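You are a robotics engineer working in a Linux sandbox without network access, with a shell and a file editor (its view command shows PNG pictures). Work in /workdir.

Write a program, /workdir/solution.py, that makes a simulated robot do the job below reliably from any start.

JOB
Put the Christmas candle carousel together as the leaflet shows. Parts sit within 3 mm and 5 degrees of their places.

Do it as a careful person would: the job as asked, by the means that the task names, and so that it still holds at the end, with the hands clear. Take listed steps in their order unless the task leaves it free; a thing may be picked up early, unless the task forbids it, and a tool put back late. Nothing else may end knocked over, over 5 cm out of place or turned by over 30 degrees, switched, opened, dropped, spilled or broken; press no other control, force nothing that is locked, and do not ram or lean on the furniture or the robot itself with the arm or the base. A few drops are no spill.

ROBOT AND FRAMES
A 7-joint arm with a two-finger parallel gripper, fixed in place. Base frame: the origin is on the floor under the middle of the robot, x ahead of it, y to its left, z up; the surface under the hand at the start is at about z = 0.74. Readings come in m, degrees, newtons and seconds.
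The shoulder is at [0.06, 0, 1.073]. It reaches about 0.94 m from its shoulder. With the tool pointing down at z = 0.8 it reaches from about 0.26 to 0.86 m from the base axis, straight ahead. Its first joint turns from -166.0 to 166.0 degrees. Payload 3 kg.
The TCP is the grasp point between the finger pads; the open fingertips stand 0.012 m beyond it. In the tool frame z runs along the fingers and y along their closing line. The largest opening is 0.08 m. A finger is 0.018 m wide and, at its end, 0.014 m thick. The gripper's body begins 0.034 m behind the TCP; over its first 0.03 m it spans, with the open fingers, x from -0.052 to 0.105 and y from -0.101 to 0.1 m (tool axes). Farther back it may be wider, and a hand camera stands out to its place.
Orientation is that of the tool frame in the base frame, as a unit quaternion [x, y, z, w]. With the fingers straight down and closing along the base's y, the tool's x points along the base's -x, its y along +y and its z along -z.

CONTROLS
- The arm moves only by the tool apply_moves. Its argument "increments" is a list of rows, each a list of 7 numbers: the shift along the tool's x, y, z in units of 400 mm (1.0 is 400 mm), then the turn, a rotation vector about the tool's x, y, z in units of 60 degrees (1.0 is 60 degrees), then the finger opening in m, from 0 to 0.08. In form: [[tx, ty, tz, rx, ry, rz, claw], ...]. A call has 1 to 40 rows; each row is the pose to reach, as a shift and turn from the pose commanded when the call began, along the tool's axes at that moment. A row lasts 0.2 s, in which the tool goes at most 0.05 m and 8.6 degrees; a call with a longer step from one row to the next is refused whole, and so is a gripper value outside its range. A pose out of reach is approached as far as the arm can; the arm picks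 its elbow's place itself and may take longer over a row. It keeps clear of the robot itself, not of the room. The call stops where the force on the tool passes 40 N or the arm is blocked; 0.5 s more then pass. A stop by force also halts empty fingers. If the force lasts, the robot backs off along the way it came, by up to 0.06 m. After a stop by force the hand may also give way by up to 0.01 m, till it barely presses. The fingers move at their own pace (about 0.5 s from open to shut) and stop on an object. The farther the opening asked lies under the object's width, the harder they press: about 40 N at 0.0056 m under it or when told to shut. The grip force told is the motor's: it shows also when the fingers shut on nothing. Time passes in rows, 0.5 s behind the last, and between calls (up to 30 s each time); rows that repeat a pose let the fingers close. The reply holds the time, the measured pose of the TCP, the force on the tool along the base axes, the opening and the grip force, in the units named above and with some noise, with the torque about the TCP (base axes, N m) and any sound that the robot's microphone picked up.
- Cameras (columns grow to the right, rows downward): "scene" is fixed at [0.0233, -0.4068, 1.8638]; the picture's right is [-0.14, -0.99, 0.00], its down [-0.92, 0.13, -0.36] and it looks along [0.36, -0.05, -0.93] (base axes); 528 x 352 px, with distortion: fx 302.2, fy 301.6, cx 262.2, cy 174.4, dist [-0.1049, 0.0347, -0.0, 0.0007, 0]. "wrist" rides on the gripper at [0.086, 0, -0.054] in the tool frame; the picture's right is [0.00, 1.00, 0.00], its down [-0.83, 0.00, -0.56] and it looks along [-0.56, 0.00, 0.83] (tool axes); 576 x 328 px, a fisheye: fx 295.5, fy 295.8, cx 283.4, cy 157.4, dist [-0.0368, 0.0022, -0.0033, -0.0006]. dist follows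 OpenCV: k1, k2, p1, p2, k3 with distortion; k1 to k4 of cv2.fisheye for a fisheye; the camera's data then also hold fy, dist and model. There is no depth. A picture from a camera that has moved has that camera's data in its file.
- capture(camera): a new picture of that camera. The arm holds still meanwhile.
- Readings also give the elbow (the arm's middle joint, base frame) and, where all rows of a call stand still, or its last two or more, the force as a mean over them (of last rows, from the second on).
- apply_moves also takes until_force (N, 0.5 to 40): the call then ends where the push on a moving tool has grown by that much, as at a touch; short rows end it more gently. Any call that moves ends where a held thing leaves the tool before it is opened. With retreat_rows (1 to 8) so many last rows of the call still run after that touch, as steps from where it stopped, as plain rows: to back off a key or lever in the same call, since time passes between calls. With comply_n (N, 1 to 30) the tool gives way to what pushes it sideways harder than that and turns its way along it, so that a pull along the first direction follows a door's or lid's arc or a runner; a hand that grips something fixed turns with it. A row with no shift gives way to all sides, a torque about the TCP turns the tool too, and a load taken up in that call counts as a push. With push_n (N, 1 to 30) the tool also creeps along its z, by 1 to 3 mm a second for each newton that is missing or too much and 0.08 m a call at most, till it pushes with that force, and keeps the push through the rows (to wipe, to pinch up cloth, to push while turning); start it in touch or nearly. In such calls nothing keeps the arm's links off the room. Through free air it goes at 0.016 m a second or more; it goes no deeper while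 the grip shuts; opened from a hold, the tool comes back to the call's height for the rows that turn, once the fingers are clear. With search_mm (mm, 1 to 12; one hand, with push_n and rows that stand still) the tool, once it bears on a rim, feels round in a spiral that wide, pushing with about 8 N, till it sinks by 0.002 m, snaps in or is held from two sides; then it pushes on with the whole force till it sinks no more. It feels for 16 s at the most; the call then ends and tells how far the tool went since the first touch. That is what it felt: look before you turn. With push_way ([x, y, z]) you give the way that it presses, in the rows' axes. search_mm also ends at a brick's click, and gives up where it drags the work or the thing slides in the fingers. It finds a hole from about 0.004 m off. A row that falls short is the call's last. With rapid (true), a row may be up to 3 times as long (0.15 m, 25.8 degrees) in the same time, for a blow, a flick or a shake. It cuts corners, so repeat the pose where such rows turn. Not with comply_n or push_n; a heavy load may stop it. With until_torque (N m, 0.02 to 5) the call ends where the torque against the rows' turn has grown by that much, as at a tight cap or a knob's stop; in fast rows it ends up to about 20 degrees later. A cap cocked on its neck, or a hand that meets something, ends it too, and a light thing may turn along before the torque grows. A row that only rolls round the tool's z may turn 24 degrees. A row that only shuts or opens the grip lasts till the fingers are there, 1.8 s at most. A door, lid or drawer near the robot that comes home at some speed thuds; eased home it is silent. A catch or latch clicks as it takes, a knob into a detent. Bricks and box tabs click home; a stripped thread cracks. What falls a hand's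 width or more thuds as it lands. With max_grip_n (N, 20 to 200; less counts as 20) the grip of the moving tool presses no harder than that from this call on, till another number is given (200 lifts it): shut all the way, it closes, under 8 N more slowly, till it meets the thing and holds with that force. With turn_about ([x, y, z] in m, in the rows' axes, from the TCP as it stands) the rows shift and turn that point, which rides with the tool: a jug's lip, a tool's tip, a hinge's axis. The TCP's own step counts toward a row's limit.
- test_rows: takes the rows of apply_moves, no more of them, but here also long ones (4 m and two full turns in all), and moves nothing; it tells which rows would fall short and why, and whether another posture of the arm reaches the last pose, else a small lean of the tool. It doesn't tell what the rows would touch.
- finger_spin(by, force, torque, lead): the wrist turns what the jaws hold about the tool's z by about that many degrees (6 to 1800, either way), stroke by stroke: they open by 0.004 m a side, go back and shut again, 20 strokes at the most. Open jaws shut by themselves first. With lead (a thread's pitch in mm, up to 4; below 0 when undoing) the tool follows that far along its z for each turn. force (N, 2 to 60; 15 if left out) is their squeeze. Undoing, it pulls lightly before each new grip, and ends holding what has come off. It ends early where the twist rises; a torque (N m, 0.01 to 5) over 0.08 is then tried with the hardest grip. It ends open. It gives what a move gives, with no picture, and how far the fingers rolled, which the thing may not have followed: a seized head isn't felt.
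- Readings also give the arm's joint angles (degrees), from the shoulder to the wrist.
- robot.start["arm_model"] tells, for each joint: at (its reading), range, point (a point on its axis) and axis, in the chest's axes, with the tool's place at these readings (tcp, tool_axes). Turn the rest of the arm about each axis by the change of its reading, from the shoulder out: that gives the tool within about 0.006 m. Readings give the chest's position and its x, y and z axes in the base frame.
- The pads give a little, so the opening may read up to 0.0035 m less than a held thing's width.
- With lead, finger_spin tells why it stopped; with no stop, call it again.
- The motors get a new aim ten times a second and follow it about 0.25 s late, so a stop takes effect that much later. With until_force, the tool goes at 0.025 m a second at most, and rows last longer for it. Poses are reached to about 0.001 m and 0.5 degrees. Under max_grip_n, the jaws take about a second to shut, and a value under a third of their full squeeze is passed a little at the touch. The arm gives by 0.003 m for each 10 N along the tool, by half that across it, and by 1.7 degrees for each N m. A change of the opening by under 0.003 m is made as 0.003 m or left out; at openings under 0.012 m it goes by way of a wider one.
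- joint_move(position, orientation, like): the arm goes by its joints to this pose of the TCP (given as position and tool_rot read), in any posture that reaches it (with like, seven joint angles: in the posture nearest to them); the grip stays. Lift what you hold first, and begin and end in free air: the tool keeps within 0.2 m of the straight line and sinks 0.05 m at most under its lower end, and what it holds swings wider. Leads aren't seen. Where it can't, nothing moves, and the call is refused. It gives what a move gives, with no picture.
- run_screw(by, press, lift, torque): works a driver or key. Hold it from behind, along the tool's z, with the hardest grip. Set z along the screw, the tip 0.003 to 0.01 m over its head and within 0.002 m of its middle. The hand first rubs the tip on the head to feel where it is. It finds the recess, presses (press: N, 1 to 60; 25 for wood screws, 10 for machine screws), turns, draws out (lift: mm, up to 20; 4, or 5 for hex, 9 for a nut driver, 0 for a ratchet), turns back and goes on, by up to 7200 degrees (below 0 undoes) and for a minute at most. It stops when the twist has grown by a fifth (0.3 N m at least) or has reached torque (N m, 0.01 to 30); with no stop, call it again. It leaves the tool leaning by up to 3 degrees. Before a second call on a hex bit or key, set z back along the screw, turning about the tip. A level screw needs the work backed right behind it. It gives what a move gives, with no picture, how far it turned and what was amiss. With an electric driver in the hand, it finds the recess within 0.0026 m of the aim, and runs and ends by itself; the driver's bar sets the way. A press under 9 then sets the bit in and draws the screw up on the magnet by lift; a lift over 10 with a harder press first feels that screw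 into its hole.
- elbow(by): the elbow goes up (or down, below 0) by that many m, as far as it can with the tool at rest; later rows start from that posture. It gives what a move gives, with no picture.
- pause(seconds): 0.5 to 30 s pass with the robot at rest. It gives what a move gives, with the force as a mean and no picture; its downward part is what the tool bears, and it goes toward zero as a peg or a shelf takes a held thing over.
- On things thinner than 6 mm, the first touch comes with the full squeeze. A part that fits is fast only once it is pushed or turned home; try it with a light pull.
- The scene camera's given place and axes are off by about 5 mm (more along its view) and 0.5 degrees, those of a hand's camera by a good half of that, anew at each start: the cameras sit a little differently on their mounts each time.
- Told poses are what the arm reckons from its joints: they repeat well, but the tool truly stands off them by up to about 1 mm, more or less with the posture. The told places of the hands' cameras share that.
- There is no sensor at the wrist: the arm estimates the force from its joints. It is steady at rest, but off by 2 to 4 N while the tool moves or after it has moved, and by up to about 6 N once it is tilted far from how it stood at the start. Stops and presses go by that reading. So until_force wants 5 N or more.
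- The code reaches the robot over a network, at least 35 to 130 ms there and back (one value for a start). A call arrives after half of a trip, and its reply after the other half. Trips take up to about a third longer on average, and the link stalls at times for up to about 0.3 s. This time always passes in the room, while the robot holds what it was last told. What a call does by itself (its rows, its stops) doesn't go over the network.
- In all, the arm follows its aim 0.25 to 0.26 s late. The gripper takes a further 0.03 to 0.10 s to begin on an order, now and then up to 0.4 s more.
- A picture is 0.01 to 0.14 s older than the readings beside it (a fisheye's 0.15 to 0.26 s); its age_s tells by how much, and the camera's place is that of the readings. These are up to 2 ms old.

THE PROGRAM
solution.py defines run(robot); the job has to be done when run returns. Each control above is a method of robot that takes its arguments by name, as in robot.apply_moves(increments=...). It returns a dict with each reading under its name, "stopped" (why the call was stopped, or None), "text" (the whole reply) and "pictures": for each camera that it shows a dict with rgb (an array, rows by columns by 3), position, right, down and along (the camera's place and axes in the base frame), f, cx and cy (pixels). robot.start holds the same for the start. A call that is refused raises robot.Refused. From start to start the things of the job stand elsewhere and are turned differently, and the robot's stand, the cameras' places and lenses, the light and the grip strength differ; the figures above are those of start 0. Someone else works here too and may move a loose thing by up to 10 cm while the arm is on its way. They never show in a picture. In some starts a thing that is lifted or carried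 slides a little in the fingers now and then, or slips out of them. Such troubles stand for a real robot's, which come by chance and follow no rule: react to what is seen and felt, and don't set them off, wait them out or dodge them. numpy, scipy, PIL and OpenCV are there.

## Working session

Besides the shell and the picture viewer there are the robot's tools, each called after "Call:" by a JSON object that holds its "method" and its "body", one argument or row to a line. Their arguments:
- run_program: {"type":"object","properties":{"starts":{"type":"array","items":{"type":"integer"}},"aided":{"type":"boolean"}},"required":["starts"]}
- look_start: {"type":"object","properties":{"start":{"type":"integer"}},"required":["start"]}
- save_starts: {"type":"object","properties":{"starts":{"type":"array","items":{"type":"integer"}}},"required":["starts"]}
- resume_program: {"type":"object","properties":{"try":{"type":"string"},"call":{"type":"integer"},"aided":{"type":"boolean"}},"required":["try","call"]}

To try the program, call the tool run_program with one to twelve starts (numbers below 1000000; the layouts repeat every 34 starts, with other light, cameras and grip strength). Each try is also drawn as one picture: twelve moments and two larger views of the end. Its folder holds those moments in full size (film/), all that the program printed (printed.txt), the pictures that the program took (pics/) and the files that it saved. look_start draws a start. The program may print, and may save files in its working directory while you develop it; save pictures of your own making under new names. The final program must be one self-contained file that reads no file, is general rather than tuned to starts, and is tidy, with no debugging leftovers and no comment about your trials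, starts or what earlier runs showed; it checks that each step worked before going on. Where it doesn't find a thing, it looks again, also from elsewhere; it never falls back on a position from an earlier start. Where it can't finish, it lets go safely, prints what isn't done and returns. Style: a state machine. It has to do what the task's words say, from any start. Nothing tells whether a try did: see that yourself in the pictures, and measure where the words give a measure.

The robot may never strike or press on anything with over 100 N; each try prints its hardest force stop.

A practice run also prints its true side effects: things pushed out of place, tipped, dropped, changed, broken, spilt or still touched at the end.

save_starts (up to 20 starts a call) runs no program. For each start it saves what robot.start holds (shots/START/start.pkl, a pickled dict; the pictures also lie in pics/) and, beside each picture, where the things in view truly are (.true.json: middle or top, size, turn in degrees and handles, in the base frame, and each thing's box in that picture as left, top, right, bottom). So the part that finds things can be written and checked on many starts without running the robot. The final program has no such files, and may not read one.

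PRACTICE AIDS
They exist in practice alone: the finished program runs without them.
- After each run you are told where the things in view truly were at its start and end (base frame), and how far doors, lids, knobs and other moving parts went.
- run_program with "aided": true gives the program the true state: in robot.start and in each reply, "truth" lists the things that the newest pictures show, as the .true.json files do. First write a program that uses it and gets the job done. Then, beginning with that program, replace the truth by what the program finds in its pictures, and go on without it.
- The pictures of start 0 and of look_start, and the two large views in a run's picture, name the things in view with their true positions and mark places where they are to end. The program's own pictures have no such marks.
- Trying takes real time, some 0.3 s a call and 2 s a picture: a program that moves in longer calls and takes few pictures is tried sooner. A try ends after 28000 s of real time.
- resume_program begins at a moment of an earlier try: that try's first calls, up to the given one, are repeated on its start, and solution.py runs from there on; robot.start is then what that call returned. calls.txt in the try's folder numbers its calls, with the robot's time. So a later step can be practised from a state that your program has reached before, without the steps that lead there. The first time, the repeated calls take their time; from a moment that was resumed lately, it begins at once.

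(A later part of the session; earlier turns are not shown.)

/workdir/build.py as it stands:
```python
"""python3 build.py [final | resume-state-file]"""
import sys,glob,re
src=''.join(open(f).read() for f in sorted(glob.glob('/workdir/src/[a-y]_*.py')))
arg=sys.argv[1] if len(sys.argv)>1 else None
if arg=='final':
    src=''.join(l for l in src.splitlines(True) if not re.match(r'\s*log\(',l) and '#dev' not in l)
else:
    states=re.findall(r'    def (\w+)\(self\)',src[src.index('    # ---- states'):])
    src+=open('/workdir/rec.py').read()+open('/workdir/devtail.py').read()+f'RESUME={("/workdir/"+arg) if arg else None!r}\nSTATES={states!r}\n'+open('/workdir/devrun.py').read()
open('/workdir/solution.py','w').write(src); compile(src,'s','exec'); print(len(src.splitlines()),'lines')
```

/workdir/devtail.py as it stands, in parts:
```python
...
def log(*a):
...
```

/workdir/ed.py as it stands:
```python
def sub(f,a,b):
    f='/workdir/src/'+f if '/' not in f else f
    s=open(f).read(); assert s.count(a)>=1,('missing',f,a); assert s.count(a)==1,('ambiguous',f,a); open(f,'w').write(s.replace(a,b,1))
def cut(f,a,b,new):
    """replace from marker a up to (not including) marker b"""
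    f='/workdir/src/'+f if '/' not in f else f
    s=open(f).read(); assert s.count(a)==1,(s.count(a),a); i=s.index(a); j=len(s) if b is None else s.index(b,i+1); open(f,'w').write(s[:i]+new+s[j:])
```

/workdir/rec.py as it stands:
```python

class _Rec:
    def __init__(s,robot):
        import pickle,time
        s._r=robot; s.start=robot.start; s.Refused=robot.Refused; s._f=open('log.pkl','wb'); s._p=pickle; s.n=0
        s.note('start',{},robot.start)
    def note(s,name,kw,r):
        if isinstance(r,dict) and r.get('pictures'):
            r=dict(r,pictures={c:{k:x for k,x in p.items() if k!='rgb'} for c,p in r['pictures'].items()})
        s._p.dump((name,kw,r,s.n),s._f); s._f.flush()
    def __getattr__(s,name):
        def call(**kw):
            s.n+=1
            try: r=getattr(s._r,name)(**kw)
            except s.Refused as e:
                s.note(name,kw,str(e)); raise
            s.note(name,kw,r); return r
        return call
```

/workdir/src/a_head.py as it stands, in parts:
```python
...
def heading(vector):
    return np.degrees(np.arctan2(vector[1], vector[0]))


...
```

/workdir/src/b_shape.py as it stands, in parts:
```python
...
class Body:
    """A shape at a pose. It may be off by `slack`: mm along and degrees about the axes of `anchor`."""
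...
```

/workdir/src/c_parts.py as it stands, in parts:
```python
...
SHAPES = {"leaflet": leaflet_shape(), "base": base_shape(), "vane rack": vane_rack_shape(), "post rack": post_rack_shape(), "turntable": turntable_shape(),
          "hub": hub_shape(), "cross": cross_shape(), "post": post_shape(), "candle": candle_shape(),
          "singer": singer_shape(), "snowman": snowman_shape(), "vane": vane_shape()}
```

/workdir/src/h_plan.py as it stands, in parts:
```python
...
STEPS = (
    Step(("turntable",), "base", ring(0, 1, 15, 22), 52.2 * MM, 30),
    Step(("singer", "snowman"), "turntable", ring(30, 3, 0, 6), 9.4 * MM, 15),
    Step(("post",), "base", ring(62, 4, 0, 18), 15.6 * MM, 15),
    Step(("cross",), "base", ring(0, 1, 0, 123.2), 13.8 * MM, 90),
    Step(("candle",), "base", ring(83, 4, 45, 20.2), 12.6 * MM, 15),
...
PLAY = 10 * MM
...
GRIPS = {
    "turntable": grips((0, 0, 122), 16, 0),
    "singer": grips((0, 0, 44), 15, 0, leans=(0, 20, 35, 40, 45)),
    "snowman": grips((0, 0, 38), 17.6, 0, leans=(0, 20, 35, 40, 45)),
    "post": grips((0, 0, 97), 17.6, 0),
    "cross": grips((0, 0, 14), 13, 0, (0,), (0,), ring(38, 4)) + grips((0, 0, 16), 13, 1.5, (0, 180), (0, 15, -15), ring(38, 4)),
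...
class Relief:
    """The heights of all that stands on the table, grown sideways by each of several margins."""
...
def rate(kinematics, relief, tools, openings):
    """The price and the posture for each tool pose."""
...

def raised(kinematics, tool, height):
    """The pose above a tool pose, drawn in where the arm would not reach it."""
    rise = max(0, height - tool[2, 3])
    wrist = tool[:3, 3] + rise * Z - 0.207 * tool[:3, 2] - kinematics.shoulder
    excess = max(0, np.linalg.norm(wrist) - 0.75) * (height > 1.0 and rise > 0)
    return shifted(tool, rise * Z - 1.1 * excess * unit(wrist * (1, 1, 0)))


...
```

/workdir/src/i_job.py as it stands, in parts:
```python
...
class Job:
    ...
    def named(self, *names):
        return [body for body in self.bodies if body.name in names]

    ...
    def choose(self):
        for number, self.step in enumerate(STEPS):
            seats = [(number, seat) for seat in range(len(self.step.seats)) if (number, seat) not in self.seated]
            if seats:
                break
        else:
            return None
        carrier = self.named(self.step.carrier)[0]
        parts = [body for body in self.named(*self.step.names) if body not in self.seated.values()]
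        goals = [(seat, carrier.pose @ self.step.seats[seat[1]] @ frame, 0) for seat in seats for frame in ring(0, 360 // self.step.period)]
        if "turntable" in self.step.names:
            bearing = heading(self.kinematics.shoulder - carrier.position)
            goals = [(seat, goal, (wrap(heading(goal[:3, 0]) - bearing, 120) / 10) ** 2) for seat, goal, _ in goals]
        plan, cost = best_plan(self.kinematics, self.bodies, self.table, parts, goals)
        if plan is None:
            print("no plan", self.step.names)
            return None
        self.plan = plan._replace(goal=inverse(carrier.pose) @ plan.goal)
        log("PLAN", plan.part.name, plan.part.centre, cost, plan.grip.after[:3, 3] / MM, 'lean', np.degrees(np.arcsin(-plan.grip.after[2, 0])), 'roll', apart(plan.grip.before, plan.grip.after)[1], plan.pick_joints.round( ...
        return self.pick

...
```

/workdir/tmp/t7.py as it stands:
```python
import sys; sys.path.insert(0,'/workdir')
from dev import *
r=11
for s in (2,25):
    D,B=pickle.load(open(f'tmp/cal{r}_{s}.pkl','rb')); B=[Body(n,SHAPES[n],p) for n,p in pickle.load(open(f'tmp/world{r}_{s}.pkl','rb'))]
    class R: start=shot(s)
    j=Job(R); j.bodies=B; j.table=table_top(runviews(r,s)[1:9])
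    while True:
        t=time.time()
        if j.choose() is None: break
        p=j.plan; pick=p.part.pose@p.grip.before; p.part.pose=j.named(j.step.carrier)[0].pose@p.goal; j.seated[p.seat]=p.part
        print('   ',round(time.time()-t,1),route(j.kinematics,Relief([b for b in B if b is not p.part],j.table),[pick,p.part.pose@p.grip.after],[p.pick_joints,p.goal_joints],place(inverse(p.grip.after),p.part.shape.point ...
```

```bash
cd /workdir && python3 - <<'E'
from ed import *
cut('i_job.py','''            bearing = heading(self.kinematics.shoulder - carrier.position)''','        plan, cost =','''            prices = [figure_cost(self.kinematics, self.named("base", "leaflet"), self.table, goal) for _, goal, _ in goals[:4]]
            goals = [(seat, goal, price) for (seat, goal, _), price in zip(goals, itertools.cycle(prices))]
            log("prices", np.array(prices))
''')
sub('h_plan.py','def raised(','''def figure_cost(kinematics, bodies, table, turntable):
    """The price of setting the figures on a turntable that stands like this."""
    relief = Relief([*bodies, Body("turntable", SHAPES["turntable"], turntable)], table)
    _, after, widths, prices = map(np.array, zip(*GRIPS["snowman"]))
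    return sum(min(20, np.min(prices + rate(kinematics, relief, turntable @ seat @ after, widths + PLAY)[0])) for seat in STEPS[1].seats)


def raised(''')
E
python3 tmp/t7.py 2>&1 | cut -c1-190; python3 build.py
```

```text
prices [9.77 7.62 7.03 7.04]
PLAN turntable [0.674 0.263 0.814] 7.07 [0.00 0.00 122.00] lean -0.00 roll 0.00 [23 36 -0 99 -0 45 2] [50 10 0 138 -0 33 7]
    0.6 0.98 PLAN singer [0.645 0.116 0.770] 1.91 [0.00 0.00 44.00] lean 40.00 roll 0.00 [7 56 2 74 7 89 -168] [47 42 1 96 3 82 -176]
    0.4 1.04 PLAN singer [0.488 0.044 0.771] 2.81 [0.00 0.00 44.00] lean 35.00 roll 0.00 [-4 28 4 126 16 58 -165] [46 19 -2 140 87 30 -140]
    0.3 1.04 PLAN snowman [0.315 0.236 0.768] 3.00 [0.00 0.00 38.00] lean 40.00 roll 0.00 [22 19 9 147 45 46 -162] [129 48 -60 143 2 13 94]
    0.1 1.22 PLAN post [0.618 0.191 0.805] 0.04 [0.00 0.00 97.00] lean -0.00 roll 0.00 [19 27 -0 118 -0 35 21] [54 20 0 128 -0 32 -4]
    0.5 1.04 PLAN post [0.578 0.220 0.805] 0.10 [0.00 0.00 97.00] lean -0.00 roll 0.00 [23 23 -0 124 -1 33 24] [56 9 0 145 0 26 -152]
    0.4 1.1 PLAN post [0.537 0.249 0.806] 0.23 [0.00 0.00 97.00] lean -15.00 roll 0.00 [23 24 3 120 10 49 30] [42 24 1 118 4 53 13]
    0.3 1.04 PLAN post [0.496 0.278 0.806] 0.29 [0.00 0.00 97.00] lean -0.00 roll 0.00 [32 18 0 134 -0 29 -33] [18 9 25 147 -8 26 -187]
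    0.1 0.98 PLAN cross [0.164 0.448 0.747] 0.72 [0.00 38.00 14.00] lean -0.00 roll 0.00 [79 29 -0 136 -1 16 -23] [52 14 0 132 -0 34 -35]
    0.1 0.98 PLAN candle [0.586 0.145 0.780] 0.58 [0.00 0.00 55.00] lean 15.00 roll 0.00 [12 31 2 116 7 46 -160] [30 20 8 136 26 28 -119]
    0.5 0.98 PLAN candle [0.545 0.174 0.781] 0.78 [0.00 0.00 55.00] lean 15.00 roll 0.00 [16 27 2 123 7 44 -161] [48 34 1 108 1 53 -175]
    0.4 0.98 PLAN candle [0.504 0.203 0.782] 1.08 [0.00 0.00 55.00] lean 15.00 roll 0.00 [21 24 2 129 8 41 -163] [114 36 -49 130 23 35 97]
    0.2 1.16 PLAN candle [0.464 0.232 0.781] 1.20 [0.00 0.00 55.00] lean 15.00 roll 0.00 [23 21 5 135 15 36 -149] [62 13 -5 160 23 -7 -8]
    0.1 0.98 PLAN hub [0.385 0.618 0.752] 0.04 [0.00 0.00 17.00] lean -0.00 roll 0.00 [62 52 0 88 -0 40 -6] [50 6 0 138 -0 37 -8]
    0.2 0.98 PLAN vane [0.235 0.610 0.762] 0.05 [24.00 0.00 13.80] lean -0.00 roll 0.00 [73 39 2 109 3 35 27] [51 9 0 129 -0 42 -21]
    0.5 1.04 PLAN vane [0.273 0.572 0.762] 0.06 [24.00 0.00 13.80] lean -0.00 roll 0.00 [68 35 2 115 4 31 22] [45 3 0 138 -0 40 92]
    0.4 1.04 PLAN vane [0.008 0.536 0.747] 1.80 [24.00 0.00 13.80] lean 10.00 roll 14.00 [58 39 28 135 -15 -5 -129] [49 6 -2 136 -11 30 44]
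    0.3 1.1 PLAN vane [0.311 0.533 0.763] 2.01 [24.00 0.00 15.80] lean -0.00 roll 7.00 [68 33 -2 118 -5 33 25] [53 -2 0 143 0 39 -140]
    0.2 1.04 PLAN vane [0.266 0.744 0.748] 5.39 [24.00 0.00 13.80] lean 10.00 roll 25.00 [66 72 9 51 18 56 -55] [47 -5 1 150 10 26 -34]
    0.2 1.04 no plan ('vane',)
prices [27.78 24.27 24.05 25.15]
PLAN turntable [0.639 0.083 0.816] 24.08 [0.00 0.00 122.00] lean -0.00 roll 0.00 [8 23 -0 120 -0 36 -6] [32 54 0 63 -0 63 -7]
    0.6 1.04 PLAN snowman [0.773 -0.048 0.768] 2.06 [0.00 0.00 38.00] lean 40.00 roll 0.00 [-18 68 9 56 26 79 -129] [11 57 17 77 37 45 -106]
    0.4 1.04 PLAN singer [0.710 0.023 0.770] 2.23 [0.00 0.00 44.00] lean 40.00 roll 0.00 [-19 48 14 96 38 52 -127] [59 54 -27 88 -33 27 95]
    0.2 1.04 no plan ('singer', 'snowman')
1339 lines
```

Call:
{"method": "run_program", "body": {
  "starts": [2,8]
}}

```text
start 2: the program ran to its end; ended at 223 s after 147 calls; force stops 0; side effects: sp figure0 is still touched; picture: runs/012_start2/film.png
truly, at the start (base frame, m): carousel base middle [0.38, 0.381, 0.777], turned -47.0 degrees; carousel turntable middle [0.674, 0.265, 0.814], turned 132.0 degrees; snowman figure middle [0.314, 0.239, 0.766], turned -88.0 degrees; carol singer figure middle [0.489, 0.047, 0.769], turned -159.0 degrees; carol singer figure middle [0.645, 0.119, 0.769], turned 148.0 degrees; carousel post middle [0.496, 0.28, 0.805], turned -35.0 degrees; small candle middle [0.463, 0.235, 0.782], turned -35.0 degrees; carousel post middle [0.537, 0.252, 0.805], turned -35.0 degrees; small candle middle [0.504, 0.206, 0.782], turned -35.0 degrees; carousel post middle [0.577, 0.223, 0.805], turned -35.0 degrees; small candle middle [0.545, 0.177, 0.782], turned -35.0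 degrees; carousel post middle [0.618, 0.194, 0.805], turned -35.0 degrees; small candle middle [0.586, 0.148, 0.782], turned -35.0 degrees; carousel cross middle [0.162, 0.452, 0.745], turned 148.0 degrees; fan hub middle [0.383, 0.621, 0.751], turned -97.0 degrees; fan vane middle [0.118, 0.713, 0.758], turned 156.0 degrees
truly, at the end (base frame, m): carousel base middle [0.375, 0.398, 0.777], turned -48.0 degrees; carousel turntable middle [0.375, 0.397, 0.836], turned 135.0 degrees; snowman figure middle [0.415, 0.257, 0.925], turned 129.0 degrees; carol singer figure middle [0.402, 0.304, 0.767], turned -148.0 degrees; carol singer figure middle [0.396, 0.418, 0.797], turned -154.0 degrees; small candle middle [0.463, 0.235, 0.782], turned -35.0 degrees; carousel post middle [0.537, 0.252, 0.805], turned -35.0 degrees; small candle middle [0.504, 0.206, 0.782], turned -35.0 degrees; small candle middle [0.545, 0.177, 0.782], turned -35.0 degrees; carousel post middle [0.618, 0.194, 0.805], turned -35.0 degrees; small candle middle [0.586, 0.148, 0.782], turned -35.0 degrees; carousel cross middle [0.162, 0.452, 0.745], turned 148.0 degrees; fan hub middle [0.383, 0.621, 0.751], turned -97.0 degrees; fan vane middle [0.118, 0.713, 0.758], turned 156.0 degrees; fan vane middle [0.263, 0.747, 0.747], turned -66.0 degrees; fan vane middle [0.006, 0.537, 0.747], turned -142.0 degrees
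pick: the turntable is not where it was
insert: it found no way there; nothing moved
seated 3 real 217 cpu 30

start 8: the program ran to its end; ended at 605 s after 425 calls; force stops 0; side effects: sp candle0 is still touched; picture: runs/012_start8/film.png
truly, at the start (base frame, m): carousel base middle [0.49, -0.019, 0.777], turned -97.0 degrees; carousel turntable middle [0.407, -0.24, 0.814], turned 89.0 degrees; snowman figure middle [0.571, -0.401, 0.766], turned 154.0 degrees; carol singer figure middle [0.398, -0.346, 0.769], turned 43.0 degrees; carol singer figure middle [0.425, -0.48, 0.769], turned 11.0 degrees; carousel post middle [0.638, -0.188, 0.805], turned -97.0 degrees; small candle middle [0.583, -0.181, 0.782], turned -97.0 degrees; carousel post middle [0.632, -0.238, 0.805], turned -97.0 degrees; small candle middle [0.576, -0.231, 0.782], turned -97.0 degrees; carousel post middle [0.626, -0.288, 0.805], turned -97.0 degrees; small candle middle [0.57, -0.281, 0.782], turned -97.0 degrees; carousel post middle [0.619, -0.337, 0.805], turned -97.0 degrees; small candle middle [0.564, -0.33, 0.782], turned -97.0 degrees; carousel cross middle [0.357, 0.355, 0.745], turned -92.0 degrees; fan hub middle [0.321, -0.1, 0.751], turned 47.0 degrees; fan vane middle [0.603, 0.485, 0.747], turned -162.0 degrees
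truly, at the end (base frame, m): carousel base middle [0.497, -0.013, 0.777], turned -97.0 degrees; carousel turntable middle [0.497, -0.013, 0.836], turned 66.0 degrees; snowman figure middle [0.44, -0.004, 0.768], turned -162.0 degrees; carol singer figure middle [0.473, -0.03, 0.797], turned -63.0 degrees; carol singer figure middle [0.525, -0.025, 0.797], turned 44.0 degrees; carousel post middle [0.448, -0.051, 0.817], turned 25.0 degrees; small candle middle [0.661, -0.199, 1.136], turned -10.0 degrees; carousel post middle [0.535, -0.062, 0.817], turned -92.0 degrees; small candle middle [0.507, 0.07, 0.794], turned 54.0 degrees; carousel post middle [0.459, 0.036, 0.817], turned -39.0 degrees; small candle middle [0.487, -0.096, 0.794], turned -126.0 degrees; carousel post middle [0.546, 0.025, 0.817], turned -21.0 degrees; small candle middle [0.58, -0.023, 0.794], turned -36.0 degrees; carousel cross middle [0.498, -0.013, 0.868], turned -7.0 degrees; fan hub middle [0.321, -0.1, 0.751], turned 47.0 degrees; fan vane middle [0.603, 0.485, 0.747], turned -162.0 degrees
pick: the turntable is not where it was
pick: the arm finds no clear way
insert: it found no way there; nothing moved
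seated 12 real 673 cpu 36
```

```bash
cd /workdir && cat runs/012_start2/notes.txt | cut -c1-200 | head -90
```

```text
36 survey 23 [87.12 2.00 -54.17] 0.79
36 prices [10.94 7.63 6.86 7.04]
36 PLAN turntable [0.673 0.265 0.815] 6.91 [0.00 0.00 122.00] lean -0.00 roll 0.00 [23 35 0 100 -0 45 -18] [50 10 0 138 -0 32 7]
41 locate turntable [0.89 2.65 0.11] [0.03 -0.00 -2.60] 0.00
41 PRINT pick: the turntable is not where it was
50 prices [10.94 7.63 6.86 7.04]
50 PLAN turntable [0.621 0.316 0.814] 6.91 [0.00 0.00 122.00] lean -0.00 roll 0.00 [29 32 0 106 -0 42 -14] [50 10 0 138 -0 32 7]
55 locate turntable [0.04 0.63 -0.13] [-0.06 0.11 -0.03] 0.95
58 locate turntable [-0.18 0.08 0.18] [0.04 -0.03 -0.02] 0.89
59 grasp 16.10 [0.14 0.44 -0.13] [0.10 -0.08 -0.18] [1.63 0.34 -0.56]
60 lift 16.10 [1.40 0.40 -2.60] None
64 hold [-0.72 0.23 -0.78] [-0.01 0.51 -0.16] 0.95 foot [0.36 0.24 -0.79]
64 locate base [-0.19 0.71 0.25] [-0.11 -0.01 -0.00] 0.83
65 miss [0.33 -0.43 0.26] [0.90 1.40 1.00]
67 hold [0.62 0.05 0.21] [0.03 -0.33 -0.01] 0.94 foot [-0.08 -0.03 0.21]
67 locate base [0.05 -0.28 0.24] [-0.05 -0.05 -0.06] 0.79
68 miss [-0.13 -0.32 -0.39] [0.70 0.60 -3.00]
69 down [0.17 0.08 -0.09] [0.10 1.10 0.20] stopped in row 29: the force on the tool changed by as much as was asked; the commanded pose now lies on the row's line, as far along as the tool got []
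70 press [0.67 0.48 -0.09] [-2.60 -2.00 17.30] None []
72 hold [-0.13 -0.02 -0.01] [-0.03 0.78 0.02] 0.90 foot [1.51 0.05 -0.02]
72 held [0.79 0.66 -0.18] [-2.78 -2.05 17.44] None []
76 locate turntable [0.32 -0.34 -0.34] [0.09 0.10 0.22] 0.92
76 locate base [0.29 0.06 -0.02] [0.05 0.16 0.08] 0.83
76 seated [-0.24 -0.18 -0.33] [-0.01 -0.07 0.14]
76 PLAN singer [0.645 0.119 0.770] 1.91 [0.00 0.00 44.00] lean 40.00 roll 0.00 [5 56 3 75 10 88 -165] [48 42 1 96 3 83 -176]
82 locate singer [0.45 -0.43 0.40] [0.14 0.37 -1.89] 0.86
85 locate singer [-0.25 0.09 -0.15] [0.03 -0.18 -1.89] 0.72
86 grasp 17.50 [-0.67 0.29 0.38] [1.22 0.24 1.44] [1.03 0.47 -0.74]
87 lift 17.50 [1.10 -0.30 -2.10] None
92 hold [0.01 0.31 -0.03] [-0.29 0.23 0.25] 0.48 foot [0.15 0.60 -0.14]
92 locate turntable [-0.25 -0.45 0.16] [0.04 0.07 -0.06] 0.70
93 miss [-0.22 -0.44 -0.49] [0.200 0.000 1.100]
95 hold [0.17 0.12 -0.30] [0.36 -0.00 -0.35] 0.51 foot [0.18 -0.25 -0.29]
95 locate turntable [-0.03 -0.19 -0.05] [0.04 0.03 -0.01] 0.54
96 miss [0.04 0.17 -0.24] [0.20 -0.40 -0.60]
97 down [0.74 0.57 0.46] [-1.20 -0.40 0.00] stopped in row 8: the force on the tool changed by as much as was asked; the commanded pose now lies on the row's line, as far along as the tool got []
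98 press [0.54 0.47 0.36] [0.10 0.40 2.00] stopped in row 5: the force on the tool changed by as much as was asked; the commanded pose now lies on the row's line, as far along as the tool got []
100 hold [4.15 0.08 -1.61] [0.09 -6.26 -0.18] 0.33 foot [0.33 -0.07 1.25]
100 held [3.88 3.46 -0.55] [0.160 0.530 1.170] None []
104 locate singer [0.306 -0.031 0.878] [-0.58 0.62 1.88] 0.75
104 locate turntable [0.09 -0.06 0.29] [-0.07 -0.05 -0.26] 0.62
104 seated [-0.22 0.16 0.60] [0.29 0.79 2.14]
104 PLAN singer [0.489 0.047 0.769] 2.81 [0.00 0.00 44.00] lean 35.00 roll 0.00 [-1 29 3 125 12 60 -168] [46 19 -2 140 87 30 -140]
110 locate singer [0.432 -0.737 0.859] [0.27 0.50 -0.85] 0.93
113 locate singer [0.05 0.15 -0.01] [0.21 -0.07 -0.02] 0.74
114 grasp 17.50 [-0.12 0.11 -0.31] [0.42 -0.13 -0.32] [1.17 -0.98 -0.80]
115 lift 17.50 [-0.70 -0.10 0.10] None
120 hold [0.21 0.57 0.52] [2.18 -3.45 1.38] 0.62 foot [-1.98 -0.24 1.95]
120 locate turntable [-0.79 0.16 0.12] [0.03 -0.07 0.21] 0.90
121 miss [0.37 0.13 0.15] [1.90 0.00 -1.30]
123 hold [5.94 0.15 -2.13] [-0.54 -13.52 -0.13] 0.43 foot [-3.52 0.49 2.22]
123 locate turntable [0.06 0.08 -0.33] [0.06 0.00 0.05] 0.79
124 miss [0.47 -0.52 0.61] [1.10 -2.20 -0.90]
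125 down [0.67 -0.52 2.31] [0.70 -2.70 0.50] stopped in row 8: the force on the tool changed by as much as was asked; the commanded pose now lies on the row's line, as far along as the tool got []
126 press [2.17 -2.52 -0.49] [0.80 -7.40 17.10] None []
128 hold [-1.71 -0.49 -0.20] [-0.97 2.80 0.29] 0.60 foot [0.22 0.28 -1.21]
128 held [2.34 -0.62 0.31] [1.38 -7.88 17.07] None []
132 locate singer [1.10 -3.55 -1.81] [0.79 -0.65 -0.00] 0.03
132 locate turntable [-5.00 15.89 -3.70] [-0.20 -0.16 1.77] 0.44
132 seated [17.27 -9.61 1.68] [1.03 0.38 -1.78]
132 PLAN snowman [0.314 0.239 0.767] 3.00 [0.00 0.00 38.00] lean 40.00 roll 0.00 [21 19 10 148 49 45 -161] [130 50 -59 141 2 13 94]
138 locate snowman [-0.86 -0.16 -0.09] [0.19 -0.09 -0.05] 0.86
141 locate snowman [0.02 0.06 -0.06] [0.06 -0.05 -1.26] 0.70
142 grasp 19.60 [-0.17 0.08 0.20] [1.017 -0.079 0.890] [0.42 0.12 0.08]
143 lift 19.60 [1.90 -1.60 -1.70] None
147 PRINT insert: it found no way there; nothing moved
147 PRINT seated 3 real 217 cpu 30
```

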